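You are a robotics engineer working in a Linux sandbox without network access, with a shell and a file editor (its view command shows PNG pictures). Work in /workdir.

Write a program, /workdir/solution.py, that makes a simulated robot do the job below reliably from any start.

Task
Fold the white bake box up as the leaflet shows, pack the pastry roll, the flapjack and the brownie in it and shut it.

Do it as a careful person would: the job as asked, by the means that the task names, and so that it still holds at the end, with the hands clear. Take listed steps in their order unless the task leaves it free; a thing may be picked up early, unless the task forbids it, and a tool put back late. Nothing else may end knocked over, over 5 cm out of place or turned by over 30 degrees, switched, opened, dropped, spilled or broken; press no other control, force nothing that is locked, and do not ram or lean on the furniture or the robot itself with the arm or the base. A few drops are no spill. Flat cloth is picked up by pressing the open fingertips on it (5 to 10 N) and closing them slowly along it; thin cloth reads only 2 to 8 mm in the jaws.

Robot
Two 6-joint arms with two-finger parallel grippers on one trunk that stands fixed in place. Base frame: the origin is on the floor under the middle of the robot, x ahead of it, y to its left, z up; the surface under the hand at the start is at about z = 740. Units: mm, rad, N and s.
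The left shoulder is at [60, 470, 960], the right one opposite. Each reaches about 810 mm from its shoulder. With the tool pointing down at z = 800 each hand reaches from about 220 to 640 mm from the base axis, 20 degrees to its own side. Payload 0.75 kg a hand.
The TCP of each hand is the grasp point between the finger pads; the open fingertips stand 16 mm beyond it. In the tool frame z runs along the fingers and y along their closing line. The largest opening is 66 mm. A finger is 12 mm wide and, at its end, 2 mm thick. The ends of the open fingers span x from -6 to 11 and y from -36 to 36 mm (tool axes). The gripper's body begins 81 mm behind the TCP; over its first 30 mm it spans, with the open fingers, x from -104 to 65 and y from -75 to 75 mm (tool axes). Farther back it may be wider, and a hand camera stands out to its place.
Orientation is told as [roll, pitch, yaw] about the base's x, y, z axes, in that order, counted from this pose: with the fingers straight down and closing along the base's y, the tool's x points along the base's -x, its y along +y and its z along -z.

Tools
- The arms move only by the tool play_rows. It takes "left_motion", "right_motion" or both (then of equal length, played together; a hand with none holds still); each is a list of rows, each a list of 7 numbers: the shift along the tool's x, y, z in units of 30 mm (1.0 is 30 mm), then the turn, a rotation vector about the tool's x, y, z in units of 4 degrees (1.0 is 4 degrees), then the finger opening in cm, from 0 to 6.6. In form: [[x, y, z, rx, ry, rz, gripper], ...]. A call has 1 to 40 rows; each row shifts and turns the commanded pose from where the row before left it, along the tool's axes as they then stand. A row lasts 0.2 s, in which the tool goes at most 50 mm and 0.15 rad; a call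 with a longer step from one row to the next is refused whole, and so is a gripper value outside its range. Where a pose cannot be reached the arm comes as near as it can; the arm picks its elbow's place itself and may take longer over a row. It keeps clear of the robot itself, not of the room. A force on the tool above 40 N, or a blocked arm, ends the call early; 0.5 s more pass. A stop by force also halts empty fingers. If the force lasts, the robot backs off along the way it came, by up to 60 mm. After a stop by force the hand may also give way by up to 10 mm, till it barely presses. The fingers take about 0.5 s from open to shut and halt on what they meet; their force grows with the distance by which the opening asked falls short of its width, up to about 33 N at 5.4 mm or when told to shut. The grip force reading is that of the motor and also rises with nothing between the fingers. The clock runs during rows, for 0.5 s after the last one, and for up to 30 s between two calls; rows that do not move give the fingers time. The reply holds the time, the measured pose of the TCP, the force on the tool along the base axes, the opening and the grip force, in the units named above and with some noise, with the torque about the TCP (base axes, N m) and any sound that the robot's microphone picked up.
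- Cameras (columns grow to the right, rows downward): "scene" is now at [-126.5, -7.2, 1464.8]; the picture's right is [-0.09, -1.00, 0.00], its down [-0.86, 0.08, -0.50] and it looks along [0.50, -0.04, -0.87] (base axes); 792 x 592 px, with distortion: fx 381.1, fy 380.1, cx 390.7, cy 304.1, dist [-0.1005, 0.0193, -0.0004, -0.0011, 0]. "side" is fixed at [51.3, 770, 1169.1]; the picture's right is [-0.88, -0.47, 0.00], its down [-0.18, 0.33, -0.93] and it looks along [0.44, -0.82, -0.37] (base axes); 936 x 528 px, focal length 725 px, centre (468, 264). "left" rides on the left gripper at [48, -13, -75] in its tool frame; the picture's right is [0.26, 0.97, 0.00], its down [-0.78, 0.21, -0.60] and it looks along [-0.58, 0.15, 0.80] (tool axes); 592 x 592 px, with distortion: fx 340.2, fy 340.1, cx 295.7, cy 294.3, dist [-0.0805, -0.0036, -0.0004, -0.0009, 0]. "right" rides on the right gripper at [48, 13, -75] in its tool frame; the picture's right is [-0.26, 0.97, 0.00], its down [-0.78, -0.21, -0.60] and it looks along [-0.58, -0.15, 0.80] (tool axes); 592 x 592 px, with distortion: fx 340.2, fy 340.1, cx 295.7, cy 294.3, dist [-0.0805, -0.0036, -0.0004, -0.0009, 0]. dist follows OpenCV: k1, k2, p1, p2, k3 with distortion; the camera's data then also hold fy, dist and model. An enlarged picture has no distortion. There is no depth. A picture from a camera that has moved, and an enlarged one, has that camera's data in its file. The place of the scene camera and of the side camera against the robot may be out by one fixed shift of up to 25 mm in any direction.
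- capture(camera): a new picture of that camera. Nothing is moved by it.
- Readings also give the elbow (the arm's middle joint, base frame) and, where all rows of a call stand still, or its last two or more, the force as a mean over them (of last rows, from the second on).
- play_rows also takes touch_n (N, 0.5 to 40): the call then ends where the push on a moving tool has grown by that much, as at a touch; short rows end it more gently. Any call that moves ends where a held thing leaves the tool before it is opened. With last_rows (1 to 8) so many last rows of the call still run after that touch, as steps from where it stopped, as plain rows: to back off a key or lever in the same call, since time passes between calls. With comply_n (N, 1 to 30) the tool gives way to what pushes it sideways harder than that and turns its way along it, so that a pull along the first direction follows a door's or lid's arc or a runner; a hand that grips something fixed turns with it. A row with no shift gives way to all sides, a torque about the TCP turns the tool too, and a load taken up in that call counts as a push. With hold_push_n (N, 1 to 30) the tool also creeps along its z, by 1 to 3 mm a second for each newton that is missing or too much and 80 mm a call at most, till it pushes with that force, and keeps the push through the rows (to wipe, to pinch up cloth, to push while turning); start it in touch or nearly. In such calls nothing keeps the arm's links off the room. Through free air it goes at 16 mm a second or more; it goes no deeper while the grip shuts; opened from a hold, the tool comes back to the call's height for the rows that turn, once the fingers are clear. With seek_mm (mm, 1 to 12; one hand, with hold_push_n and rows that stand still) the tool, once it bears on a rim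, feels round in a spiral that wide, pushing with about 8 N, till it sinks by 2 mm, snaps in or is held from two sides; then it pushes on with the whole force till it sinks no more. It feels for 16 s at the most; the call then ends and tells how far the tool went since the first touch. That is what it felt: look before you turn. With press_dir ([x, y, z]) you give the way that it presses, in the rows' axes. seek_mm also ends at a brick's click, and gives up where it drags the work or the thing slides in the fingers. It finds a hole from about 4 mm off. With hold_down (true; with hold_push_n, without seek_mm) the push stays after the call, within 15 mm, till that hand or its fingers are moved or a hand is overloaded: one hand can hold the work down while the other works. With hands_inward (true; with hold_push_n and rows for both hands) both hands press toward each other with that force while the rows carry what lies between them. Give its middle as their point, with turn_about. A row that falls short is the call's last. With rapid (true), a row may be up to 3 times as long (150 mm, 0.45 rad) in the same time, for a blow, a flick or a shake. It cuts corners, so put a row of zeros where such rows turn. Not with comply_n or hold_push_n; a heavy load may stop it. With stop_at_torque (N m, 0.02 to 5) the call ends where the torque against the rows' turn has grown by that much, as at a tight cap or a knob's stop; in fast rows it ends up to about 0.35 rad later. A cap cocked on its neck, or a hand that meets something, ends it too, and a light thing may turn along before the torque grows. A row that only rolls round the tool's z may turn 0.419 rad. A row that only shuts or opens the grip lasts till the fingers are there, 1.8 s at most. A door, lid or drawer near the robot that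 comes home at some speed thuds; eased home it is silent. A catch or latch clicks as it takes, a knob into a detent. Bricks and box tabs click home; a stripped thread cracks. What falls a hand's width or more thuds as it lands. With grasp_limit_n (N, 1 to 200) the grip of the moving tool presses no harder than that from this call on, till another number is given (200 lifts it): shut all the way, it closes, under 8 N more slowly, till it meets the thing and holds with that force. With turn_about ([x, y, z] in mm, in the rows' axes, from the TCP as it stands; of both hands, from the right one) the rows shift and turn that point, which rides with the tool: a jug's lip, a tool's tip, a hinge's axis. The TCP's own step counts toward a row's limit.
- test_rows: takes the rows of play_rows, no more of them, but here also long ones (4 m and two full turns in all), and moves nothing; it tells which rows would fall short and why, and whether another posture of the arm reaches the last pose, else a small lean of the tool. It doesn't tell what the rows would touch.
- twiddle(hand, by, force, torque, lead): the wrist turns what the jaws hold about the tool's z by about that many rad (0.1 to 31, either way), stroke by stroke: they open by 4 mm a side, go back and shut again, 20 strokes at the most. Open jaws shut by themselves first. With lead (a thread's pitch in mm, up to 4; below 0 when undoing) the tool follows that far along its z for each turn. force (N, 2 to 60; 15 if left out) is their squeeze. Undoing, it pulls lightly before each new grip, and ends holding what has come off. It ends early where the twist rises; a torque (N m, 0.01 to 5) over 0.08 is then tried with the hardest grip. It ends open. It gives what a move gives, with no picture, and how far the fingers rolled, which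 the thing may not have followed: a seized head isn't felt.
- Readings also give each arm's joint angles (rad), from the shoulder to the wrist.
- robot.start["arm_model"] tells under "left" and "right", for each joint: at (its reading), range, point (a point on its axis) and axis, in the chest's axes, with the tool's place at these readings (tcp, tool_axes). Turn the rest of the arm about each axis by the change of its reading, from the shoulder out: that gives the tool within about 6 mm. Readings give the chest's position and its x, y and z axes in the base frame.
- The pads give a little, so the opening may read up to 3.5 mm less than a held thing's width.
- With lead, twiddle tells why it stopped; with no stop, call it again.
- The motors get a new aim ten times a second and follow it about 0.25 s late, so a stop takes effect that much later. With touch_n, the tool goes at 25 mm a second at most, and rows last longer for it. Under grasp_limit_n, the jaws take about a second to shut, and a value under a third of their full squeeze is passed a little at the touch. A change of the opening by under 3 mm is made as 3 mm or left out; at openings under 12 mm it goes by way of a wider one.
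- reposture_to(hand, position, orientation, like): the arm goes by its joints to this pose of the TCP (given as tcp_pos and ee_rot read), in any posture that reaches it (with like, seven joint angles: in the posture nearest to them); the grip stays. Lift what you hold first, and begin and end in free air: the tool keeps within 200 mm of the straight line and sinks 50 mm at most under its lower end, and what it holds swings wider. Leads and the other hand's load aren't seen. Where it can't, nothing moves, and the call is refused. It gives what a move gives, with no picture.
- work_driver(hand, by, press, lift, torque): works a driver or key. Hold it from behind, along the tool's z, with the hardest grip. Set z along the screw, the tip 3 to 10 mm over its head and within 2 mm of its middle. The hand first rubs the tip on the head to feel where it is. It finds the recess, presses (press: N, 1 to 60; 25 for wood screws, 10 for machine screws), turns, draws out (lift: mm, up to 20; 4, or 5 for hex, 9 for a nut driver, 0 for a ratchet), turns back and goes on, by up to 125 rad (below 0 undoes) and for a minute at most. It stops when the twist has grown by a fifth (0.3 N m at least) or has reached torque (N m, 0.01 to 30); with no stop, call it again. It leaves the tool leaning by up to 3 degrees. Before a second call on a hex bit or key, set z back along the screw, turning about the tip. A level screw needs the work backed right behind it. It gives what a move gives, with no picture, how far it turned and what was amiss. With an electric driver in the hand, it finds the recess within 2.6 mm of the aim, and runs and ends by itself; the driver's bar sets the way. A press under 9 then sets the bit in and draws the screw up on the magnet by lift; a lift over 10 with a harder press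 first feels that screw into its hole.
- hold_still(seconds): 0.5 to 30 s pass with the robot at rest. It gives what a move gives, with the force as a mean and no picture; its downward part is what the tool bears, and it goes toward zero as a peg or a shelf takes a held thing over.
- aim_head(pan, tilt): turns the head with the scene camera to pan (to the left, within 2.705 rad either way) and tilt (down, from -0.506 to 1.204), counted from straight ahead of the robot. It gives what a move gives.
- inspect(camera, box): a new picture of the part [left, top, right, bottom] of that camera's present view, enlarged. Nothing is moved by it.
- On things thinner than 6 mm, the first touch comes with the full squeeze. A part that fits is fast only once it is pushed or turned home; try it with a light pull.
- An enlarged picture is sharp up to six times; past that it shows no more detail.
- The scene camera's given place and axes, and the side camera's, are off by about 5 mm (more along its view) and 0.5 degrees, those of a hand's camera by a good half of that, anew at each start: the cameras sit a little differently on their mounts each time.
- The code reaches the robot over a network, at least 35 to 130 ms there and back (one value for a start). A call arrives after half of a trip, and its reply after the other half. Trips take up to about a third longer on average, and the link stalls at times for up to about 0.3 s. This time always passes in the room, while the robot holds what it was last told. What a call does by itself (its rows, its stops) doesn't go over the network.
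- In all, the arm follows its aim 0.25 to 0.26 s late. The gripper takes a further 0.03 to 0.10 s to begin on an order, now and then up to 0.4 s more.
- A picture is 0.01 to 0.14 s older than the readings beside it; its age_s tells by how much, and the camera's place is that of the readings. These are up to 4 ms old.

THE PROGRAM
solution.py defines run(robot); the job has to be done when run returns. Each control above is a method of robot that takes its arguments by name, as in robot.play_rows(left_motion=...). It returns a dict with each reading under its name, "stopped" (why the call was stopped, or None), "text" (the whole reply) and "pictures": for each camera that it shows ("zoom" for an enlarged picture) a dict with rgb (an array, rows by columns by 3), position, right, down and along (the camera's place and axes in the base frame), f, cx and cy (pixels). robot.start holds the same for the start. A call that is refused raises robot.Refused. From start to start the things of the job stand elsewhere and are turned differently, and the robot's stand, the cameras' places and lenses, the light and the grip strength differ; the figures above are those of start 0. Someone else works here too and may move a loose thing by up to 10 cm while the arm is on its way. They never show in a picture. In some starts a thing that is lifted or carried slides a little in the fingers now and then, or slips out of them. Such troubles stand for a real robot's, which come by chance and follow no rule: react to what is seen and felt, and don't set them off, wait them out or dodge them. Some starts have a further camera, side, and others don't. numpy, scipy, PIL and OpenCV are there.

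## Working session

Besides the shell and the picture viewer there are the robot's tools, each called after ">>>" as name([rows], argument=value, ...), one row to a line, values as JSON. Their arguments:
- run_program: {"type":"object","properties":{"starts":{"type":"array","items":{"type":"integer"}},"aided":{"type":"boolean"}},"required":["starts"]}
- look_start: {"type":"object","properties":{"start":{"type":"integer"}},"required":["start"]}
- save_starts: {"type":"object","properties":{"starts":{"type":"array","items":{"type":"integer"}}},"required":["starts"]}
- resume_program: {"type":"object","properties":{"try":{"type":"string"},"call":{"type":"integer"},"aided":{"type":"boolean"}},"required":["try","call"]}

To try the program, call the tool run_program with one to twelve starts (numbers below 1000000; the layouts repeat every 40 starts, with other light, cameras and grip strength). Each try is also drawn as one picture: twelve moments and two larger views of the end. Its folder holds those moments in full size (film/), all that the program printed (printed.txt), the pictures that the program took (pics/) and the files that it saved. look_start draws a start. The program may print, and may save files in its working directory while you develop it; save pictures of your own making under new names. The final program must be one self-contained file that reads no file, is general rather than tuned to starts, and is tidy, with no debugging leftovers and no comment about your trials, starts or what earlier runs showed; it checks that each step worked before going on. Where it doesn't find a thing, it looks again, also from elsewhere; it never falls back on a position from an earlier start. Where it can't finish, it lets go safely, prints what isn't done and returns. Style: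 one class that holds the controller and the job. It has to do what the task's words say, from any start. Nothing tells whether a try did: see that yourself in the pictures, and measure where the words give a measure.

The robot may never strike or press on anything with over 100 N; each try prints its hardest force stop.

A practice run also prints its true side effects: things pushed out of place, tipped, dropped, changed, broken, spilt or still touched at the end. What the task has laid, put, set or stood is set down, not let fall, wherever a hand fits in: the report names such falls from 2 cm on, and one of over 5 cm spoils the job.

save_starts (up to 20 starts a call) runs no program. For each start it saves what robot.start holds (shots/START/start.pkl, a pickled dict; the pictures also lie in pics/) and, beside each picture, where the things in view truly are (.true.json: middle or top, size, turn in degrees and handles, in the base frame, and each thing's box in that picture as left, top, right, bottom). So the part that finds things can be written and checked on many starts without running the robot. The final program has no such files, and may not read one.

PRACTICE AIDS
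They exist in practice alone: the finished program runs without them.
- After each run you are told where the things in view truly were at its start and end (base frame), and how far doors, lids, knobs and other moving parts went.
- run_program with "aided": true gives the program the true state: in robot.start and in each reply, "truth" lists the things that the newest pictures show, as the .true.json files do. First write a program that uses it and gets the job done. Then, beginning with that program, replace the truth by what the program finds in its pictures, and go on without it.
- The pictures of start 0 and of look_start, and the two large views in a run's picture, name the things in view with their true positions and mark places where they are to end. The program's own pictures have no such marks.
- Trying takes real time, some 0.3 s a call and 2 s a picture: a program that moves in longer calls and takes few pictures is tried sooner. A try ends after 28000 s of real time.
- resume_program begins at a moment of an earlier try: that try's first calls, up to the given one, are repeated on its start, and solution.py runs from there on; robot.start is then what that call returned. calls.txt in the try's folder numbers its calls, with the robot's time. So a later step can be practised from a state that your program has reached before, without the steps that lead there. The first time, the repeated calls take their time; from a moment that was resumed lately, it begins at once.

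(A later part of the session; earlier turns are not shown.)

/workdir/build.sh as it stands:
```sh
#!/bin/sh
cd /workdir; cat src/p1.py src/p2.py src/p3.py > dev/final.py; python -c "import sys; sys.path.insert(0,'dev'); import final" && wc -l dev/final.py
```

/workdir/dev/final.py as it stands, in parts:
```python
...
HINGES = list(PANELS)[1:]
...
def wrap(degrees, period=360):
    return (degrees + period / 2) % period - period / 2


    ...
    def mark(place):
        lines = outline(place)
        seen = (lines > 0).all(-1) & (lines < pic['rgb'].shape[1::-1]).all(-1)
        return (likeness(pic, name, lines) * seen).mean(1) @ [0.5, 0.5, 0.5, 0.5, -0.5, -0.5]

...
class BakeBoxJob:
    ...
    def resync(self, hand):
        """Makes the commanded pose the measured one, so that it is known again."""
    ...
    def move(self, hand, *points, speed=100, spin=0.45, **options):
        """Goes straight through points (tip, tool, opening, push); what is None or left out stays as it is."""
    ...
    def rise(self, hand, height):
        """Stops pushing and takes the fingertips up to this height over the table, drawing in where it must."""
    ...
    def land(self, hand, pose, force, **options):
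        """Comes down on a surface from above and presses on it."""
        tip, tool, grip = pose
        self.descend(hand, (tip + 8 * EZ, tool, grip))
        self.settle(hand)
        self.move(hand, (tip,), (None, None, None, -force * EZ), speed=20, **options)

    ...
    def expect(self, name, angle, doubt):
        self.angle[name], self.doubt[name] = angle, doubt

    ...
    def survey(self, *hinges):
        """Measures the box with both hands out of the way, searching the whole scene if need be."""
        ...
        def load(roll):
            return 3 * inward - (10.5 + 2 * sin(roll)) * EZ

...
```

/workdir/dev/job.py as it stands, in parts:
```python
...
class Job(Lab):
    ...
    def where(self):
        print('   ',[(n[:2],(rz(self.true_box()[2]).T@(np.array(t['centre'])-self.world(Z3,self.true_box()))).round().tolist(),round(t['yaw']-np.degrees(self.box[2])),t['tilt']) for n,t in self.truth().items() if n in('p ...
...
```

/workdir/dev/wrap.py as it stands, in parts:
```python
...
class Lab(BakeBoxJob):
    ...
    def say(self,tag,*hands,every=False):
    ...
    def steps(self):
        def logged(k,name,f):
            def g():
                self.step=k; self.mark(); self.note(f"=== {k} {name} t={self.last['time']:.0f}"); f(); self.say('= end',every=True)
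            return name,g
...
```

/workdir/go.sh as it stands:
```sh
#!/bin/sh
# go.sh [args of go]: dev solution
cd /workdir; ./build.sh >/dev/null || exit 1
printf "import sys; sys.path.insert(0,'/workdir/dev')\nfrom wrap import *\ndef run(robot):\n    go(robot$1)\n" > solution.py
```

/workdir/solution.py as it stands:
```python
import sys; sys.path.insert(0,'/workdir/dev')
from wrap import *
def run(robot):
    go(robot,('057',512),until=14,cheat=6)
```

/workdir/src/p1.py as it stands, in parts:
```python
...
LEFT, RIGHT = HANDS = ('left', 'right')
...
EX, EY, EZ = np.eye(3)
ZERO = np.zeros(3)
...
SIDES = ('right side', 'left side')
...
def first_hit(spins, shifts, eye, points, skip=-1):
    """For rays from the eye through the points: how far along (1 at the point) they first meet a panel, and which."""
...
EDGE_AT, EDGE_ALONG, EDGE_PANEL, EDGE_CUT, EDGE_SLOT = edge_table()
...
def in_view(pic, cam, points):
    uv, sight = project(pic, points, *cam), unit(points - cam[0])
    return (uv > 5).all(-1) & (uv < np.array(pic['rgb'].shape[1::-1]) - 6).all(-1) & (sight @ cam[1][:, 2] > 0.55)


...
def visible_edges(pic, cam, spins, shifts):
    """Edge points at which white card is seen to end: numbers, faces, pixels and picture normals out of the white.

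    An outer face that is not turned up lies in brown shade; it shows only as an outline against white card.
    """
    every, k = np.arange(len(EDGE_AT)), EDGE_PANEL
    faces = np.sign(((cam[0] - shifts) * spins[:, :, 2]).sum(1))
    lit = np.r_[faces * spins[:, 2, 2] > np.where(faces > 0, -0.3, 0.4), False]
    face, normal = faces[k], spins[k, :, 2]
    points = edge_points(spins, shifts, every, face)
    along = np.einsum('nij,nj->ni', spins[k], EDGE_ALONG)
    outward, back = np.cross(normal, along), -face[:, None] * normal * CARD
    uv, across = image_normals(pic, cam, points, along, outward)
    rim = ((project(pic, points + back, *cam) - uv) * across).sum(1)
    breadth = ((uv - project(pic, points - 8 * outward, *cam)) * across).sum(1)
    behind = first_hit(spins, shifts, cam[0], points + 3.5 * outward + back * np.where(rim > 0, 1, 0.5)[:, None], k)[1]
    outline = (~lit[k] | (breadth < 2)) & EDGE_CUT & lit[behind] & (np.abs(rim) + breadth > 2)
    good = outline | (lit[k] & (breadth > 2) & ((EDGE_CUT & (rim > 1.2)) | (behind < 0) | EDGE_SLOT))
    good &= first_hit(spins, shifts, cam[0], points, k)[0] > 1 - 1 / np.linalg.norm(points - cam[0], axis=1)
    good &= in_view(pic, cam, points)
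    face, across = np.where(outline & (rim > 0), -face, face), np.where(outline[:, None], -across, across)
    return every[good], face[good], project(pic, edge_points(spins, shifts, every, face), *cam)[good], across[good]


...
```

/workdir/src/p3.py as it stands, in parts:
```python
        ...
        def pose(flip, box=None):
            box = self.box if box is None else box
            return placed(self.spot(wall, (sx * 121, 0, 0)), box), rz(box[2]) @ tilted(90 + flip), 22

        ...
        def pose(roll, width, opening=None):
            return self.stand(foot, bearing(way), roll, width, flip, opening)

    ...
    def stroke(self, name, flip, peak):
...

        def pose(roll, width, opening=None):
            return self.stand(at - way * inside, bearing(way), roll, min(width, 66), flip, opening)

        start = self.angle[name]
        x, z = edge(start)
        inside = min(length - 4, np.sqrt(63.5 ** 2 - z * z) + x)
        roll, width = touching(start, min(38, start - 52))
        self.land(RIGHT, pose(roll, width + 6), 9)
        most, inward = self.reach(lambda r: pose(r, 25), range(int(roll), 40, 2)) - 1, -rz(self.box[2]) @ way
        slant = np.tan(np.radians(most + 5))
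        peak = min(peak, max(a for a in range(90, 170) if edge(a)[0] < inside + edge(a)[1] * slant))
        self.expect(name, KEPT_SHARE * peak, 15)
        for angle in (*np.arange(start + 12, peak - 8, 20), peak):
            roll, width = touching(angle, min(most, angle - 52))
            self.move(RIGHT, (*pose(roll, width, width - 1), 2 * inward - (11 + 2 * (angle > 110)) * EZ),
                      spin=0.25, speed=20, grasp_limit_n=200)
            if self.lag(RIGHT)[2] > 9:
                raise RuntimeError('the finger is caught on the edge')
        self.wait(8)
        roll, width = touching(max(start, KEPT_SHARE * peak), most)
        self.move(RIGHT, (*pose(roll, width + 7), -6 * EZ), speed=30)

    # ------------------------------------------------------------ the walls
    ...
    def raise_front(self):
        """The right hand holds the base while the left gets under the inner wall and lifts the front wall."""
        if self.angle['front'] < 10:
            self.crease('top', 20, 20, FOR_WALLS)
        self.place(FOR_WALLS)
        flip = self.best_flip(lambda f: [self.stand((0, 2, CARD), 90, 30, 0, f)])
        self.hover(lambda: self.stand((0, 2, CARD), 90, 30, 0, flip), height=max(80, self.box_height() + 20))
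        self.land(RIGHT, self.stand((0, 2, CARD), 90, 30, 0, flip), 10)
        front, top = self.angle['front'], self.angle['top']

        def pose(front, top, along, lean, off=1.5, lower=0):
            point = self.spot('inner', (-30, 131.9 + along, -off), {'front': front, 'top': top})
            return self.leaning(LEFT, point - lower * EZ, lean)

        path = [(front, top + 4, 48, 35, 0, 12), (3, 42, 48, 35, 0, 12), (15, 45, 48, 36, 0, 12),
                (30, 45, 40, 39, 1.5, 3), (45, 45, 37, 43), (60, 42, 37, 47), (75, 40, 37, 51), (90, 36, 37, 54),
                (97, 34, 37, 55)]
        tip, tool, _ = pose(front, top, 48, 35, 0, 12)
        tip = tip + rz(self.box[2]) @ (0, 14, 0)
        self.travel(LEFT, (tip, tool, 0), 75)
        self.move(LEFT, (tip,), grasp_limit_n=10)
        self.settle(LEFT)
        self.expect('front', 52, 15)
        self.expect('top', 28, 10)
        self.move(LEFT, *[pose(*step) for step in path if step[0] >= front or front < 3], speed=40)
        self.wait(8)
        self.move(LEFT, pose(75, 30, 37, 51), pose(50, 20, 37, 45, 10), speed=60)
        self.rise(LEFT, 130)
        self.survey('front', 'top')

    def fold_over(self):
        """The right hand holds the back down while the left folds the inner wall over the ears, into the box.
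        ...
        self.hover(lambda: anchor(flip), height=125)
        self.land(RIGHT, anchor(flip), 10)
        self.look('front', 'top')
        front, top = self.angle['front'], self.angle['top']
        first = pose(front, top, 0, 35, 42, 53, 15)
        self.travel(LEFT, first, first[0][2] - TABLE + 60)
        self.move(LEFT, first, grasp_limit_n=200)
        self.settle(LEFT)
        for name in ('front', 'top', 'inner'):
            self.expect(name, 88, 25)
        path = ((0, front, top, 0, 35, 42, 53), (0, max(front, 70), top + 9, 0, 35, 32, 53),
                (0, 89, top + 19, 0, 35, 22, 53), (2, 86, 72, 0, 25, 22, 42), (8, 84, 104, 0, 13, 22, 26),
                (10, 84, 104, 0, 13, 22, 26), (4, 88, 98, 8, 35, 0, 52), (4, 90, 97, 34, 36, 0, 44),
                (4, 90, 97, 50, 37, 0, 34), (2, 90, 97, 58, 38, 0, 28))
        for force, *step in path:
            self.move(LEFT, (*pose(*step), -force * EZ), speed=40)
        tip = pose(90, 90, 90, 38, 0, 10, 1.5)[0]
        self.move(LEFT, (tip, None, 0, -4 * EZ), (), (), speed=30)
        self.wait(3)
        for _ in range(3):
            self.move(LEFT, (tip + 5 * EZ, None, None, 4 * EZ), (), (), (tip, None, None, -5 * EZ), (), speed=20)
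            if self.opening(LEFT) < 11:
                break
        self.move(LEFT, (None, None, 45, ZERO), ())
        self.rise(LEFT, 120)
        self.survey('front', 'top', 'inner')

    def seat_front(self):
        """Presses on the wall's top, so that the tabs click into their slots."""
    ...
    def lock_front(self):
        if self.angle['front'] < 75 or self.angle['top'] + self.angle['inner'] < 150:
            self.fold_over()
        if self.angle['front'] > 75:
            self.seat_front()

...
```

```bash
cd /workdir; ./lg 062 540 560 v | sed 's/box [-0-9,]* err [-0-9,.]*//' | cut -c1-200; ./lg 062 560 | cut -c1-200
```

```text
[540] ~fold_over<lock_front:  | l -8,139,64 lag 1,3,-3 w53 g0
[541] ~fold_over<lock_front:  TILT1 fr73 | l -10,103,77 lag 1,3,-1 w53 g0
[542] ~fold_over<lock_front:  TILT2 fr91 to41 in5 ba2 LFE96 RFE95 | l -11,70,74 lag 2,3,-0 w53 g0
[543] ~fold_over<lock_front:  to52 in9 ba0 RFE97 | l -12,69,60 lag 3,1,2 w42 g1
[544] ~fold_over<lock_front:  fr83 to93 in14 LS90 LFE90 RS90 RFE90 | l -13,72,48 lag 2,-0,-1 w27 g2
[545] ~fold_over<lock_front:  in16 | l -13,72,48 lag 2,-0,-2 w28 g4
[546] ~fold_over<lock_front:  fr88 to95 in28 | l -15,61,46 lag -1,3,-9 w52 g0
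[547] ~fold_over<lock_front:  to97 in39 | l -15,60,30 lag -1,0,-5 w44 g1
[548] ~fold_over<lock_front:  in51 | l -15,62,22 lag -3,-1,-5 w34 g1
[549] ~fold_over<lock_front:  in57 | l -15,63,19 lag -2,-1,-4 w29 g3
[550] ~fold_over<lock_front:  to83 in83 RS89 | l -15,71,15 lag -1,-3,-0 w18 g22
[552] ~fold_over<lock_front:  fr90 to75 in105 LS89 | l -15,71,15 lag -1,0,1 w8 g24
[553] ~fold_over<lock_front:  to77 in102 | l -15,71,15 lag -1,5,-10 w45 g0
[554] ~rise<fold_over:  | l -15,71,120 lag 4,1,-3 w45 g0
[557] ~swing<park<survey:  to80 in99 | l -67,619,210 lag 3,-1,2 w66 g0
[559] ~rise<park:  | r 0,-99,80 lag 0,1,0 w56 g0
[563] look fr to in .78/.74/.75: box 382,-122,-1 err -8,2,-0.6 to80(52) in99(64) RS89(84)
[563] CHEAT to in
[568] look r .86/.87: box 382,-122,-1 err -9,1,-0.4
[571] <> heard: click, click
[580] look .88/.88: box 382,-122,-1 err -8,2,-0.2
[580] = end: box 382,-122,-1 err -8,2,-0.2 fr89 to90 in89 LS89 LFE90 LBE90 RS89 RFE90 RBE90
[580] === 11 fold the right wing t=1373
[580] * try (crease)
[580] * try (place)
[584] look r .85/.82: box 382,-122,-1 err -9,1,-0.3
[593] look .77/.77: box 394,-151,-0 err -9,2,-0.0
[597] look RW r .72/.72/.72: box 394,-151,-0 err -8,-1,-0.3
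[611] look RW r .72/.73/.72: box 397,-151,-0 err -8,-1,-0.1
[611] * try (crease)
[627] look RW r .72/.72/.72: box 402,-149,1 err -8,-0,-0.1
[627] * try (crease)
[645] look RW r .70/.70/.71: box 410,-145,2 err -7,-1,-0.4
[645] * try (crease)
[649] <> right hand out of reach, approached as far as the arm can: row 1 (row 1: the arm can't take that pose from this posture; short by 6.0 mm and 0.052 rad)
[658] look RW r .65/.64/.57/.62/.64/.65: box 409,-149,2 err -7,-1,-0.3
[658] * try (crease)
[668] STOP stopped in row 1 (right hand): the force on the tool passed its limit at 45 N (the readings are from after the stop); the commanded pose is now the measured one
[670] TROUBLE stopped in row 1 (right hand): the force on the tool passed its limit at 45 N (the readings are from after the stop); the commanded pose is now the measured one
[679] look RW .73/.72/.72: box 417,-147,2 err -8,1,-0.1
[679] = end: box 417,-147,2 err -8,1,-0.1 fr89 to90 in89 LS89 LFE90 LBE90 RS89 RFE90 RBE90 RW96
[679] === 12 fold the left wing t=1562
[679] * try (crease)
[679] * try (place)
[683] look r .66/.66/.66/.65/.66: box 417,-147,2 err -9,1,-0.2
[692] look .73/.73: box 390,-137,-8 err -8,2,0.0
[696] look LW r .72/.71/.71: box 390,-137,-8 err -7,1,-0.1
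[709] look LW r .73/.73/.73: box 388,-136,-9 err -7,0,-0.0
[709] * try (crease)
[724] look LW r .73/.73/.73: box 384,-136,-9 err -7,0,-0.3
[724] * try (crease)
[740] look LW r .72/.72/.72: box 380,-134,-10 err -7,0,-0.3
[740] * try (crease)
[756] look LW r .66/.66/.66/.66/.65/.66: box 372,-129,-12 err -7,0,-0.2
[756] * try (crease)
[768] look LW r .66/.66/.66/.66/.66/.66: box 376,-132,-12 err -7,1,-0.1
[768] * try (crease)
[784] look LW r .66/.66/.66/.66/.65/.65: box 371,-132,-12 err -7,-0,-0.2
[784] = end: box 371,-132,-12 err -7,-0,-0.2 fr89 to90(92) in89(92) LS89 LFE90 LBE90 LW98 RS89 RFE90 RBE90 RW95
[784] === 13 fold the flap t=1767
[784] * try (crease)
[784] * try (place)
[788] look r .68/.68/.68/.67/.68: box 371,-132,-12 err -8,2,-0.3
[797] look .81/.81: box 379,-136,-9 err -8,2,0.1
[800] look fl r .80/.80/.80: box 379,-136,-9 err -7,2,-0.2
[815] look fl r .80/.79/.79: box 380,-131,-9 err -8,2,-0.3
[815] * try (crease)
[828] look fl r .80/.80/.80: box 382,-128,-9 err -8,2,-0.3
[828] * try (crease)
[844] look fl r .71/.71/.72: box 382,-120,-9 err -8,2,-0.3
[844] * try (crease)
[862] look fl r .67/.67/.67/.67/.67/.67: box 384,-106,-9 err -8,1,-0.1
[862] * try (crease)
[862] * try (place)
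[867] look r .65/.65/.64/.66/.65: box 384,-106,-9 err -9,2,-0.0
[876] look .80/.79: box 380,-135,-8 err -8,2,0.2
[879] look fl r .80/.80/.80: box 380,-135,-8 err -8,2,0.0
[891] look fl r .80/.80/.80: box 382,-127,-7 err -8,1,-0.1
[891] = end: box 382,-127,-7 err -8,1,-0.1 fr89 to90(92) in89(92) fl56 LS89 LFE90 LBE89 LW98 RS89 RFE90 RBE90 RW95
[891] === 14 raise the back wall t=1965
[891] * try (raise_back)
[891] * try (place)
[896] look r .75/.75: box 382,-127,-7 err -8,2,-0.1
[905] look .69/.69/.69/.69/.70: box 370,-138,20 err -8,2,-0.2
[912] look .72/.72: box 370,-138,20 err -8,2,-0.1
[930] look ba .72/.78/.78: box 369,-138,19 err -8,2,0.0
[930] = end: box 369,-138,19 err -8,2,0.0 fr89(88) to90(92) in89(92) ba33 fl56 LS89 LFE90 LBE89 LW90 RS89 RFE90 RBE90 RW95
```

```bash
cd /workdir && ./lg 062 612 672 v | sed 's/box [-0-9,]* err [-0-9,.]*//' | cut -c1-150 | grep -v 'travel\|descend'; ./lg 062 757 780 v | sed 's/box [-0-9,]* err [-0-9,.]*//' | cut -c1-150| grep -v 'travel\|descend'; awk '$1>=664&&$1<=668' runs/062*/trace.txt; python dev/t5.py 062 563 693 784 930 -s 2>&1 | tail -1; python dev/t5.py 062 563 692 784 930 -s
```

```text
[616] ~land<pry:  | r -106,-210,2 lag -1,-1,-1 w62 g0
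[617] ~pry<act:  | r -102,-210,2 lag 0,-1,-1 w50 g8
[618] ~pry<act:  RW13 | r -100,-210,6 lag -2,-1,-1 w50 g7
[619] ~pry<act:  RW29 | r -98,-210,11 lag -2,0,0 w49 g7
[621] ~pry<act:  RW16 | r -99,-210,7 lag -1,0,-0 w47 g1
[622] ~squeeze<pry:  RW14 | r -99,-210,7 lag -2,1,1 w62 g0
[623] ~pry<act:  | r -106,-210,3 lag 0,0,2 w62 g0
[627] look RW r .72/.72/.72: 
[627] * try (crease)
[632] ~land<pry:  | r -106,-210,2 lag -2,-1,-1 w61 g0
[633] ~pry<act:  | r -102,-210,2 lag -1,-1,-1 w49 g5
[634] ~pry<act:  RW23 | r -99,-210,6 lag -3,-0,-1 w48 g6
[635] ~pry<act:  RW42 | r -97,-210,12 lag -2,0,-0 w46 g6
[636] ~pry<act:  RW59 | r -93,-210,16 lag -2,0,0 w44 g6
[637] ~pry<act:  RW74 | r -89,-210,19 lag -1,0,1 w42 g7
[639] ~pry<act:  RW41 | r -94,-210,12 lag -1,1,0 w39 g5
[640] ~squeeze<pry:  | r -94,-210,12 lag -1,1,3 w58 g0
[641] ~pry<act:  | r -106,-210,3 lag 1,1,2 w60 g0
[645] look RW r .70/.70/.71: 
[645] * try (crease)
[647] ~bend<act:  | r -91,-210,15 lag -1,2,1 w10 g14
[649] <> right hand out of reach, approached as far as the arm can: row 1 (row 1: the arm can't take that pose from this posture; short by 6.0 mm and 
[650] ~bend<act:  RW44 | r -92,-208,17 lag 0,0,0 w9 g18
[651] ~bend<act:  RW142 | r -76,-210,11 lag 3,2,4 w2 g14
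[653] ~bend<act:  RW91 | r -87,-210,16 lag 1,2,6 w2 g14
[654] ~squeeze<bend:  RW85 | r -87,-210,16 lag 2,2,6 w24 g0
[658] look RW r .65/.64/.57/.62/.64/.65: 
[658] * try (crease)
[662] ~land<stroke:  | r -76,-210,18 lag 0,0,-1 w62 g0
[663] ~stroke<act:  RW96 | r -69,-210,17 lag -3,0,-1 w47 g0
[664] ~stroke<act:  RW115 | r -63,-210,15 lag -4,0,-1 w34 g0
[665] ~stroke<act:  RW134 | r -59,-210,11 lag -5,0,-1 w24 g0
[666] ~stroke<act:  RW160 | r -54,-210,7 lag -7,0,-1 w11 g0
[668] STOP stopped in row 1 (right hand): the force on the tool passed its limit at 45 N (the readings are from after the stop); the commanded pose is
[670] ~stroke<act:  RW141 | r -62,-209,11 lag -0,-0,-0 w14 g1
[670] TROUBLE stopped in row 1 (right hand): the force on the tool passed its limit at 45 N (the readings are from after the stop); the commanded pose
[672] ~squeeze<withdraw:  | l -63,651,208 lag -0,2,0 w66 g0
[758] ~bend<act:  | r 91,-210,15 lag 0,2,1 w13 g0
[760] ~bend<act:  LW77 | r 87,-210,16 lag 1,3,8 w5 g15
[761] ~bend<act:  LW144 | r 76,-210,11 lag -1,3,2 w2 g16
[763] ~bend<act:  LW91 | r 87,-210,16 lag 5,3,6 w2 g16
[764] ~squeeze<bend:  LW86 | r 87,-210,16 lag 5,3,6 w25 g0
[768] look LW r .66/.66/.66/.66/.66/.66: 
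[768] * try (crease)
[773] ~land<stroke:  | r 75,-210,19 lag -0,1,-1 w61 g0
[774] ~stroke<act:  LW103 | r 69,-210,17 lag -0,-0,-1 w47 g0
[775] ~stroke<act:  LW123 | r 63,-210,14 lag -0,-2,-2 w34 g0
[776] ~stroke<act:  LW142 | r 59,-210,11 lag -0,-3,-1 w24 g0
[777] ~stroke<act:  LW164 | r 54,-210,7 lag -1,-4,-2 w11 g0
[779] ~stroke<act:  LW98 | r 73,-210,19 lag -2,-3,-0 w59 g0
664 play r 2 q [0.267, 0.685, 1.757, 0.164, 1.327, -1.452] sent-q [-2, 21, -19, -3, -10, -4] F -17,-3,25 T [-0.12, -0.41, 0.02]
665 play r 2 q [0.265, 0.706, 1.732, 0.163, 1.339, -1.45] sent-q [-2, 17, -15, -4, -18, -7] F -12,-3,25 T [0.01, -0.06, 0.0]
666 play r 2 q [0.264, 0.729, 1.71, 0.162, 1.351, -1.452] sent-q [-4, 15, -17, -7, -26, -6] F -19,-4,28 T [-0.11, -0.04, 0.01]
668 play r 4 q [0.264, 0.722, 1.708, 0.166, 1.368, -1.452] sent-q [18, -151, 153, -8, -157, 15] F -1,1,2 T [-0.07, -0.28, 0.04]
IndexError: list index out of range
062/563 fr to in  .78/.74/.75 err -7.7,1.7,-0.6 fr90(89) to80(52) in99(64) LFE90(86) RS89(84) 1.3s
062/692   .73/.73 err -8.1,1.9,0.0 0.2s
062/784 LW r .66/.66/.66/.66/.65/.65 err -7.3,-0.2,-0.2 in89(92) LW98(97) 1.5s
062/930 ba  .72/.78/.78 err -7.8,2.1,0.0 ba33(34) 0.6s
```

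View /workdir/v/a.png

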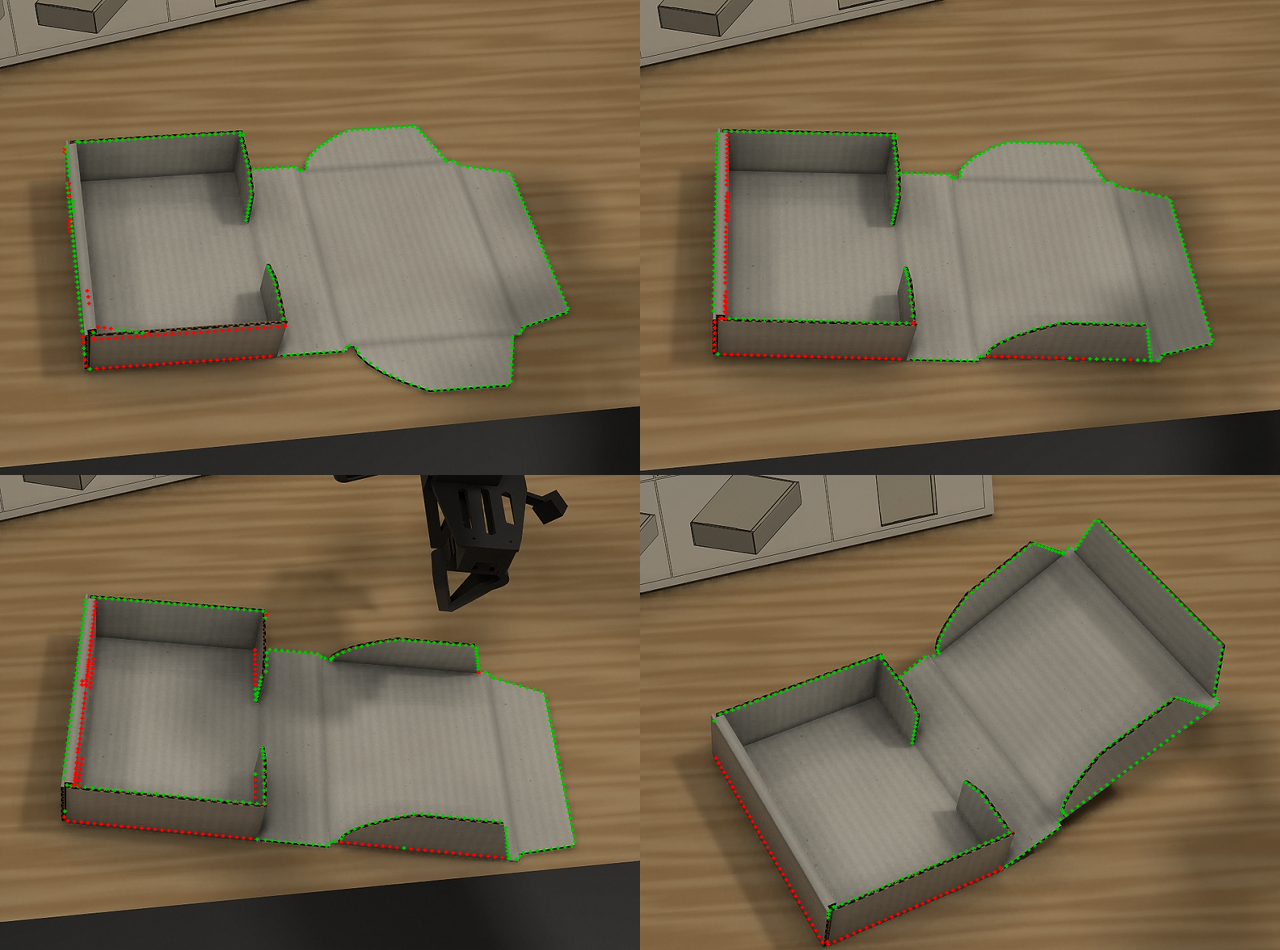

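```bash
cd /workdir && python - <<'E'
s=open('src/p1.py').read()
a=s.index("    behind = first_hit("); b=s.index("    face, across = np.where(outline")
s=s[:a]+'''    beside = points + 3.5 * outward + back * np.where(rim > 0, 1, 0.5)[:, None]
    (depth, behind), distance = first_hit(spins, shifts, cam[0], beside, k), np.linalg.norm(points - cam[0], axis=1)
    outline = (~lit[k] | (breadth < 2)) & EDGE_CUT & lit[behind] & (np.abs(rim) + breadth > 2)
    outline &= (depth - 1) * distance > 12
    good = outline | (lit[k] & (breadth > 2) & ((EDGE_CUT & (rim > 1.2)) | (behind < 0) | EDGE_SLOT))
    good &= (1 - first_hit(spins, shifts, cam[0], points - 3 * outward, k)[0]) * distance < 1
    good &= in_view(pic, cam, points)
'''+s[b:]
open('src/p1.py','w').write(s)
s=open('src/p3.py').read()
s=s.replace("2 * inward - (11 + 2 * (angle > 110)) * EZ),\n                      spin=0.25, speed=20, grasp_limit_n=200)","2 * inward - 9 * EZ), spin=0.25, speed=20,\n                      grasp_limit_n=200)")
s=s.replace("""        self.move(RIGHT, (*pose(roll, width + 7), -6 * EZ), speed=30)
""","""        tip, tool, grip = pose(roll, width + 7)
        self.move(RIGHT, (None, None, None, ZERO), (tip + 5 * EZ, tool, grip), speed=25)
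""")
s=s.replace("self.land(RIGHT, pose(roll, width + 6), 9)","self.land(RIGHT, pose(roll, width + 6), 8)")
s=s.replace("""        for name in ('front', 'top', 'inner'):
            self.expect(name, 88, 25)
        path""","""        for name, doubt in (('front', 25), ('top', 4), ('inner', 4)):
            self.expect(name, 89, doubt)
        path""")
s=s.replace("""        self.rise(LEFT, 120)
        self.survey('front', 'top', 'inner')
""","""        self.rise(LEFT, 120)
        self.doubt.update(dict.fromkeys(SIDES, 4))
        self.survey('front')
""")
s=s.replace("""        if self.angle['front'] < 75 or self.angle['top'] + self.angle['inner'] < 150:
""","""        if self.angle['front'] < 75:
""")
s=s.replace("""        self.survey('front', 'top')

    def fold_over""","""        self.survey('front')

    def fold_over""")
s=s.replace("self.expect('top', 28, 10)","self.expect('top', 28, 4)")
open('src/p3.py','w').write(s)
E
./build.sh;  python dev/t5.py 062 563 692 784 867 905 930; python dev/t5.py 057 300 334 386 512 564;  ./go.sh ",('062',930),cheat=6"
```

```text
1597 dev/final.py
062/563 fr to in  .84/.84/.86 err -7.6,1.6,-0.6 fr90(89) to80(54) in99(62) RS89(84) 1.3s
062/692   .94/.94 err -8.1,2.0,0.0 0.2s
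062/784 LW r .94/.94/.94 err -7.2,-0.2,-0.2 LW98(97) 1.2s
062/867  r .92/.92 err -8.7,2.0,-0.1 0.3s
062/905   .96/.96 err -7.6,1.7,-0.1 0.2s
062/930 ba  .90/.98/.99 err -7.7,2.1,0.0 ba33(34) 0.6s
057/300   .99/.99 err -8.3,2.4,-0.4 0.2s
057/334 RFE r 1/1/1 err -10.1,1.6,-0.5 RFE89(89) 1.1s
057/386 LFE r .99/.99/.99 err -9.4,1.9,-0.2 LFE88(89) 1.2s
057/512 fr to  .99/.99/.88 err -8.3,2.4,0.0 fr50(53) to28(62) 1.1s
057/564 fr to in  .81/.79/1 err -7.6,1.7,-0.4 fr52(50) to37(54) in67(53) 1.3s
```

>>> resume_program(try="062_start7", call=930, aided=true)

```text
start 7: the program crashed; ended at 2099 s after 0 calls; force stops 1, the hardest at 45 N; side effects: none; picture: runs/063_start7/film.png
truly, at the start (base frame, mm): white bake box middle [437.0, -79.0, 741.0], turned 153.0 degrees; pastry roll middle [352.0, 209.0, 758.0], turned 114.0 degrees; white bake box inside top [436.0, -80.0, 743.0], turned 153.0 degrees; flapjack middle [422.0, 235.0, 755.0], turned 105.0 degrees; brownie middle [495.0, 262.0, 756.0], turned 118.0 degrees; white bake box right side middle [333.0, -26.0, 741.0], turned to 0.0 degrees (shut 90.0, open 0.0); white bake box right back ear middle [288.0, -114.0, 741.0], turned to 0.0 degrees (shut 90.0, open 0.0); white bake box back wall middle [392.0, -168.0, 741.0], turned to -0.0 degrees (shut 90.0, open 0.0); baking sheet middle [422.0, 235.0, 744.0], turned 110.0 degrees; white bake box right front ear middle [378.0, 63.0, 741.0], turned to -0.0 degrees (shut 90.0, open 0.0); white bake box right lid wing middle [252.0, -206.0, 741.0], turned to 0.0 degrees (shut 90.0, open 0.0); white bake box front wall middle [482.0, 10.0, 741.0], turned to -0.0 degrees (shut 90.0, open 0.0); white bake box lid middle [349.0,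 -252.0, 741.0], turned to 0.0 degrees (shut 90.0, open 0.0); white bake box wall top middle [495.0, 36.0, 741.0], turned to -0.0 degrees (shut 90.0, open 0.0); white bake box left side middle [541.0, -132.0, 741.0], turned to 0.0 degrees (shut 90.0, open 0.0); white bake box left back ear middle [496.0, -220.0, 741.0], turned to 0.0 degrees (shut 90.0, open 0.0)
truly, at the end (base frame, mm): white bake box middle [369.0, -138.0, 741.0], turned -161.0 degrees; pastry roll middle [352.0, 209.0, 758.0], turned 114.0 degrees; white bake box inside top [369.0, -139.0, 743.0], turned -161.0 degrees; flapjack middle [422.0, 235.0, 755.0], turned 105.0 degrees; brownie middle [495.0, 262.0, 756.0], turned 118.0 degrees; white bake box lid flap middle [445.0, -357.0, 866.0], turned to 56.1 degrees (shut 90.0, open 0.0); white bake box right lid wing middle [343.0, -323.0, 825.0], turned to 95.1 degrees (shut 90.0, open 0.0); white bake box lid middle [426.0, -302.0, 807.0], turned to -0.1 degrees (shut 90.0, open 0.0); orange t-shirt middle [584.0, 554.0, 775.0], its own corners (two of the hem, then the upper outer ends) [[644.0, 578.0, 741.0], [593.0, 531.0, 741.0], [478.0, 565.0, 741.0], [560.0, 593.0, 741.0]], the middle of its top edge [568.0, 575.0, 817.0], 17% lying open; baking sheet middle [422.0, 235.0, 744.0], turned 110.0 degrees; lens cloth middle [537.0, -776.0, 756.0], its own corners [[509.0, -702.0, 741.0], [517.0, -783.0, 741.0], [601.0, -892.0, 741.0], [479.0, -802.0, 741.0]], 24% lying open; white bake box left lid wing middle [506.0, -266.0, 825.0], turned to 90.3 degrees (shut 90.0, open 0.0); white bake box right back ear middle [332.0, -225.0, 767.0], turned to 89.8 degrees (shut 90.0, open 0.0); white bake box back wall middle [400.0, -228.0, 756.0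], turned to 33.3 degrees (shut 90.0, open 0.0); white bake box right side middle [282.0, -168.0, 767.0], turned to 89.2 degrees (shut 90.0, open 0.0)
truly, parts that move: white bake box right side turns from 90 (shut) to 0 (open) degrees: 0 at the start, 0 to 90.5 on the way, 89.2 at the end; white bake box right back ear turns from 90 (shut) to 0 (open) degrees: 0 at the start, 0 to 90.4 on the way, 89.8 at the end; white bake box back wall turns from 90 (shut) to 0 (open) degrees: -0 at the start, -0.6 to 74 on the way, 33.3 at the end; white bake box right front ear turns from 90 (shut) to 0 (open) degrees: -0 at the start, -0 to 97.4 on the way, 89.6 at the end; white bake box right lid wing turns from 90 (shut) to 0 (open) degrees: 0 at the start, 0 to 159.8 on the way, 95.1 at the end; white bake box front wall turns from 90 (shut) to 0 (open) degrees: -0 at the start, -0 to 91 on the way, 89.4 at the end; white bake box lid turns from 90 (shut) to 0 (open) degrees: 0 at the start, -0.1 to 3.7 on the way, -0.1 at the end; white bake box wall top turns from 90 (shut) to 0 (open) degrees: -0 at the start, -0 to 97.3 on the way, 89.8 at the end
Traceback (most recent call last):
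  File "solution.py", line 4, in run
    go(robot,('062',930),cheat=6)
    ~~^^^^^^^^^^^^^^^^^^^^^^^^^^^
  File "/workdir/dev/wrap.py", line 119, in go
    if resume: j.restore(*resume)
               ~~~~~~~~~^^^^^^^^^
  File "/workdir/dev/wrap.py", line 104, in restore
    self.__dict__.update(pickle.load(open(glob.glob(f'/workdir/runs/{run}*/mark{call}.pkl')[0],'rb'))); self.first=self.step
                                          ~~~~~~~~~~~~~~~~~~~~~~~~~~~~~~~~~~~~~~~~~~~~~~~~~^^^
IndexError: list index out of range
```

```bash
cd /workdir && python - <<'E'
import pickle,sys; sys.path.insert(0,'dev')
from final import *
d=pickle.load(open('runs/062_start7/mark891.pkl','rb')); l=pickle.load(open('runs/062_start7/look930.pkl','rb'))
d['box']=l['after'][:3]; d['angle']=dict(zip(HINGES,l['after'][3:])); d['doubt']['back']=3.; d['step']=15; d['calls']=930; d['fresh']=True
pickle.dump(d,open('runs/062_start7/mark930.pkl','wb'))
s=open('dev/wrap.py').read()
s=s.replace("self.first=self.step\n","self.first=self.step\n        if self.__dict__.pop('fresh',0):\n            self.last=self.robot.start\n            for h in HANDS: self.resync(h)\n")
s=s.replace("f(); self.say('= end',every=True)","f(); self.say('= end',every=True); self.step=k+1; self.mark()")
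open('dev/wrap.py','w').write(s)
E
./go.sh ",('062',930),cheat=6"
```

```text
(no output)
```

>>> resume_program(try="062_start7", call=930, aided=true)

```text
start 7: the program ran to its end; ended at 2516 s after 163 calls; force stops 0; side effects: none; picture: runs/064_start7/film.png
truly, at the start (base frame, mm): white bake box middle [437.0, -79.0, 741.0], turned 153.0 degrees; pastry roll middle [352.0, 209.0, 758.0], turned 114.0 degrees; white bake box inside top [436.0, -80.0, 743.0], turned 153.0 degrees; flapjack middle [422.0, 235.0, 755.0], turned 105.0 degrees; brownie middle [495.0, 262.0, 756.0], turned 118.0 degrees; white bake box right side middle [333.0, -26.0, 741.0], turned to 0.0 degrees (shut 90.0, open 0.0); white bake box right back ear middle [288.0, -114.0, 741.0], turned to 0.0 degrees (shut 90.0, open 0.0); white bake box back wall middle [392.0, -168.0, 741.0], turned to -0.0 degrees (shut 90.0, open 0.0); baking sheet middle [422.0, 235.0, 744.0], turned 110.0 degrees; white bake box right front ear middle [378.0, 63.0, 741.0], turned to -0.0 degrees (shut 90.0, open 0.0); white bake box right lid wing middle [252.0, -206.0, 741.0], turned to 0.0 degrees (shut 90.0, open 0.0); white bake box front wall middle [482.0, 10.0, 741.0], turned to -0.0 degrees (shut 90.0, open 0.0); white bake box lid middle [349.0, -252.0, 741.0], turned to 0.0 degrees (shut 90.0, open 0.0); white bake box wall top middle [495.0, 36.0, 741.0], turned to -0.0 degrees (shut 90.0, open 0.0); white bake box left side middle [541.0, -132.0, 741.0], turned to 0.0 degrees (shut 90.0, open 0.0); white bake box left back ear middle [496.0, -220.0, 741.0], turned to 0.0 degrees (shut 90.0, open 0.0)
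truly, at the end (base frame, mm): white bake box middle [367.0, -133.0, 741.0], turned -161.0 degrees; pastry roll middle [313.0, -161.0, 757.0], turned 114.0 degrees; white bake box inside top [368.0, -135.0, 743.0], turned -161.0 degrees; flapjack middle [420.0, -123.0, 754.0], turned 108.0 degrees; brownie middle [367.0, -139.0, 755.0], turned 109.0 degrees; orange t-shirt middle [584.0, 554.0, 775.0], its own corners (two of the hem, then the upper outer ends) [[644.0, 578.0, 741.0], [593.0, 531.0, 741.0], [478.0, 565.0, 741.0], [560.0, 593.0, 741.0]], the middle of its top edge [568.0, 575.0, 817.0], 17% lying open; baking sheet middle [422.0, 235.0, 744.0], turned 110.0 degrees; lens cloth middle [537.0, -776.0, 756.0], its own corners [[509.0, -702.0, 741.0], [517.0, -783.0, 741.0], [601.0, -892.0, 741.0], [479.0, -802.0, 741.0]], 24% lying open; white bake box right back ear middle [331.0, -221.0, 767.0], turned to 89.5 degrees (shut 90.0, open 0.0); white bake box back wall middle [392.0, -204.0, 767.0], turned to 87.6 degrees (shut 90.0, open 0.0); white bake box right lid wing middle [287.0, -166.0, 771.0], turned to 92.1 degrees (shut 90.0, open 0.0); white bake box right side middle [281.0, -164.0, 767.0], turned to 89.5 degrees (shut 90.0, open 0.0)
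truly, parts that move: white bake box right side turns from 90 (shut) to 0 (open) degrees: 0 at the start, 0 to 89.5 on the way, 89.5 at the end; white bake box right back ear turns from 90 (shut) to 0 (open) degrees: 0 at the start, 0 to 90.1 on the way, 89.5 at the end; white bake box back wall turns from 90 (shut) to 0 (open) degrees: -0 at the start, -0 to 90.5 on the way, 87.6 at the end; white bake box right front ear turns from 90 (shut) to 0 (open) degrees: -0 at the start, -0 to 89.6 on the way, 89.6 at the end; white bake box right lid wing turns from 90 (shut) to 0 (open) degrees: 0 at the start, 0 to 95.1 on the way, 92.1 at the end; white bake box front wall turns from 90 (shut) to 0 (open) degrees: -0 at the start, -0 to 89.5 on the way, 89.4 at the end; white bake box lid turns from 90 (shut) to 0 (open) degrees: 0 at the start, -0.3 to 93.8 on the way, 93.8 at the end; white bake box wall top turns from 90 (shut) to 0 (open) degrees: -0 at the start, -0 to 89.8 on the way, 89.1 at the end
ended at step 19 call 1093 time 2515.5
```

```bash
cd /workdir; ./lg 064 | cut -c1-200 | head -120
```

```text
[932] === 15 pack the pastry roll t=2101
[933] bakes pa 97,334,5 (err -8,2,0) fl 172,332,-1 (err -7,-1,3) br 247,334,-85 (err -10,-1,-4)
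[933] * try (pack)
[958] look .97/.97: box 369,-138,19 err -8,2,0.0
[959] bakes pa -41,-6,0 (err -7,3,-1) fl 172,333,-4 (err -7,-0,0) br 247,335,-84 (err -10,-1,-3)
[959] = end: box 369,-138,19 err -8,2,0.0 fr89(88) to90(92) in89(92) ba33 fl56 LS89 LFE90 LBE89 LW90 RS89 RFE90 RBE90 RW95
[959] === 16 pack the flapjack t=2172
[960] bakes pa -43,-6,1 (err -9,2,-0) fl 172,333,-4 (err -7,-0,0) br 249,335,-82 (err -8,-0,-1)
[960] * try (pack)
[986] look .97/.97: box 369,-138,19 err -8,2,0.0
[987] bakes pa -44,-6,0 (err -9,2,-0) fl 38,-8,1 (err -6,1,1) br 246,334,-80 (err -10,-2,1)
[987] = end: box 369,-138,19 err -8,2,0.0 fr89(88) to90(92) in89(92) ba33 fl56 LS89 LFE90 LBE89 LW90 RS89 RFE90 RBE90 RW95
[987] === 17 pack the brownie t=2243
[988] bakes pa -41,-6,0 (err -7,3,-1) fl 38,-8,1 (err -6,1,1) br 247,334,-83 (err -10,-1,-2)
[988] * try (pack)
[989] bakes pa -43,-6,0 (err -9,2,-1) fl 38,-8,1 (err -6,1,1) br 246,334,-80 (err -10,-2,1)
[1027] look .89/.89: box 369,-138,19 err -8,2,0.1
[1028] bakes pa -61,-8,3 (err -9,2,-2) fl 52,-9,-2 (err -8,1,0) br 6,-11,-88 (err 2,-1,2)
[1028] = end: box 369,-138,19 err -8,2,0.1 fr89(88) to90(92) in89(92) ba33 fl56 LS89 LFE90 LBE89 LW90 RS89 RFE90 RBE90 RW95
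[1028] === 18 shut the lid t=2354
[1028] * try (shut)
[1077] look ba li fl .89/.90/.90: box 367,-133,19 err -8,-0,0.2 fl92(102)
[1077] CHEAT fl
[1077] * try (shut)
[1081] look r .60/.56/.56/.27/.57: box 367,-133,19 err -8,-2,0.1
[1093] look li .87/.87/.74: box 367,-133,19 err -11,-2,0.2 li94(86) fl86(92)
[1093] CHEAT li
[1093] = end: box 367,-133,19 err -11,-2,0.2 fr89 to89(92) in90(92) ba88(91) li94 fl86(92) LS90 LFE90 LBE90 LW90 RS90 RFE90 RBE90 RW92(94)
```

```bash
cd /workdir && ./lg 064 1028 1093 v | sed 's/box [-0-9,]* err [-0-9,.]*//' | cut -c1-150; python dev/t5.py 064 1027 1077 1081 1093 -s
```

```text
[1028] bakes pa -61,-8,3 (err -9,2,-2) fl 52,-9,-2 (err -8,1,0) br 6,-11,-88 (err 2,-1,2)
[1028] = end:  fr89(88) to90(92) in89(92) ba33 fl56 LS89 LFE90 LBE89 LW90 RS89 RFE90 RBE90 RW95
[1028] === 18 shut the lid t=2354
[1028] * try (shut)
[1031] ~swing<travel<shut_lid:  | l -0,102,90 lag 1,-1,1 w40 g0
[1032] ~shut_lid<act:  | l -0,77,40 lag 2,-0,1 w40 g0
[1036] ~swing<shut_lid<act:  | r 0,-291,118 lag 0,-1,-3 w0 g21
[1037] ~shut_lid<act:  | r -0,-231,78 lag 1,-2,0 w0 g21
[1041] ~shut_lid<act:  ba90 li24 | r 0,-33,146 lag 1,-2,1 w0 g21
[1042] ~shut_lid<act:  li36 | r -0,-20,132 lag 2,1,2 w0 g22
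[1043] ~shut_lid<act:  li46 | r -0,-9,115 lag 4,-0,4 w0 g21
[1044] ~shut_lid<act:  | r 0,-39,88 lag 3,2,3 w0 g21
[1045] ~shut_lid<act:  | r 0,-64,70 lag 1,1,3 w62 g1
[1046] ~shut_lid<act:  li49 | r 0,-56,62 lag 1,-1,1 w62 g0
[1048] ~shut_lid<act:  li56 | r 0,-53,60 lag 3,-2,1 w62 g0
[1052] ~shut_lid<act:  | l -0,75,125 lag -2,1,1 w40 g0
[1056] ~shut_lid<act:  ba88 li61 fl108 | l -0,54,98 lag 0,1,-1 w40 g0
[1057] ~shut_lid<act:  | l -0,57,87 lag -1,-0,0 w40 g0
[1058] ~shut_lid<act:  li65 | r 0,-51,57 lag 2,-1,1 w62 g0
[1059] ~shut_lid<act:  | l -0,60,75 lag -1,0,-0 w40 g0
[1060] ~shut_lid<act:  li69 fl111 | r -0,-50,55 lag 2,-0,2 w62 g0
[1061] ~shut_lid<act:  | l 0,61,66 lag 0,-0,-1 w40 g0
[1062] ~shut_lid<act:  li74 fl113 | r 0,-48,53 lag 3,-1,3 w62 g0
[1063] ~shut_lid<act:  fl112 | l -0,62,63 lag 0,0,-2 w40 g0
[1064] ~shut_lid<act:  li80 | r 0,-47,50 lag 3,-2,3 w61 g0
[1065] ~shut_lid<act:  fl101 RW93 | l 0,67,63 lag 2,0,-2 w40 g0
[1066] ~shut_lid<act:  li85 fl92 | r -0,-46,48 lag 3,-2,3 w62 g1
[1067] ~shut_lid<act:  | l 0,127,113 lag 1,-2,3 w40 g0
[1068] ~shut_lid<act:  | r -0,-52,58 lag -0,2,-1 w62 g0
[1069] ~shut_lid<act:  | r -0,-112,118 lag 1,2,1 w62 g0
[1072] ~swing<park<survey:  | l 169,614,210 lag 2,2,3 w66 g0
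[1075] ~swing<park<survey:  | r -196,-381,210 lag 2,-1,3 w66 g0
[1077] look ba li fl .89/.90/.90:  fl92(102)
[1077] CHEAT fl
[1077] * try (shut)
[1079] ~swing<travel<hover:  | r 0,50,112 lag 2,2,-1 w50 g0
[1081] look r .60/.56/.56/.27/.57: 
[1082] ~descend<press_lid:  | r -0,50,79 lag 1,1,2 w50 g0
[1086] ~press_lid<act:  li93 fl87 | r -0,50,54 lag -1,1,-1 w50 g0
[1088] ~rise<park:  | r 0,50,78 lag 1,2,0 w50 g0
[1091] ~swing<park<survey:  | r -197,-382,210 lag -3,4,0 w66 g0
[1093] look li .87/.87/.74:  li94(86) fl86(92)
[1093] CHEAT li
[1093] = end:  fr89 to89(92) in90(92) ba88(91) li94 fl86(92) LS90 LFE90 LBE90 LW90 RS90 RFE90 RBE90 RW92(94)
064/1027   .89/.89 err -7.8,2.2,0.1 in89(92) 0.2s
064/1077 ba li fl  .89/.90/.90 err -8.0,-0.3,0.2 to89(92) ba87(90) li85(82) fl92(102) 1.0s
064/1081  r .60/.56/.56/.27/.57 err -8.1,-1.5,0.1 to89(92) ba87(90) li85(82) 0.5s
064/1093 li  .87/.87/.74 err -10.8,-2.1,0.2 to89(92) ba88(91) li94(86) fl86(92) 0.5s
```

View /workdir/v/a.png

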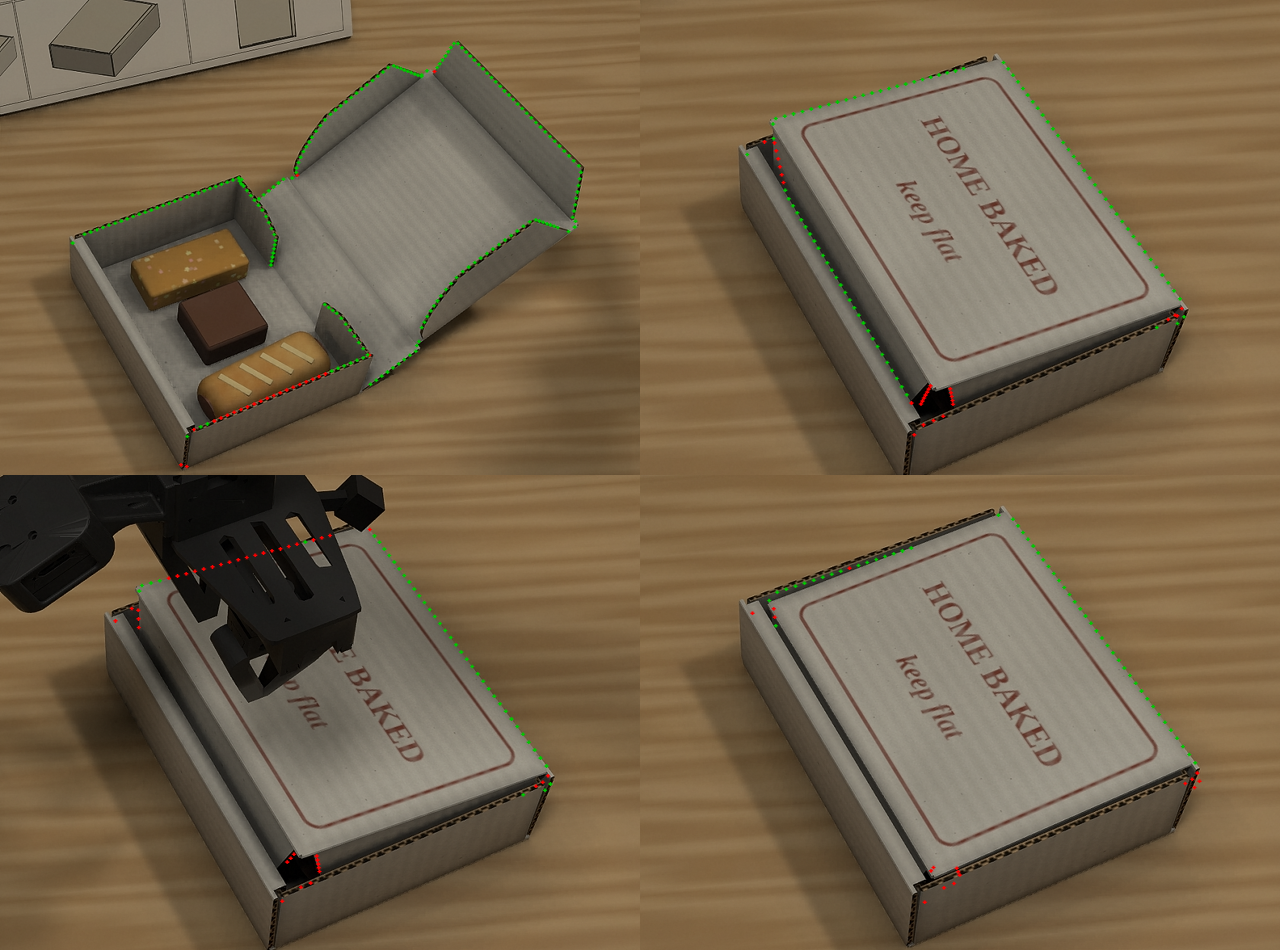

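```bash
cd /workdir && ls v | head -50; ls runs/003_start0/pics | head -20
```

```text
a.png
leaf.png
rect.png
scenes0.png
scenes1.png
scenes2.png
scenes3.png
000_left.json
000_left.png
000_right.json
000_right.png
000_scene.json
000_scene.png
000_side.json
000_side.png
003_scene.json
003_scene.png
004_zoom.json
004_zoom.png
005_zoom.json
005_zoom.png
006_zoom.json
006_zoom.png
007_zoom.json
007_zoom.png
008_zoom.json
008_zoom.png
```

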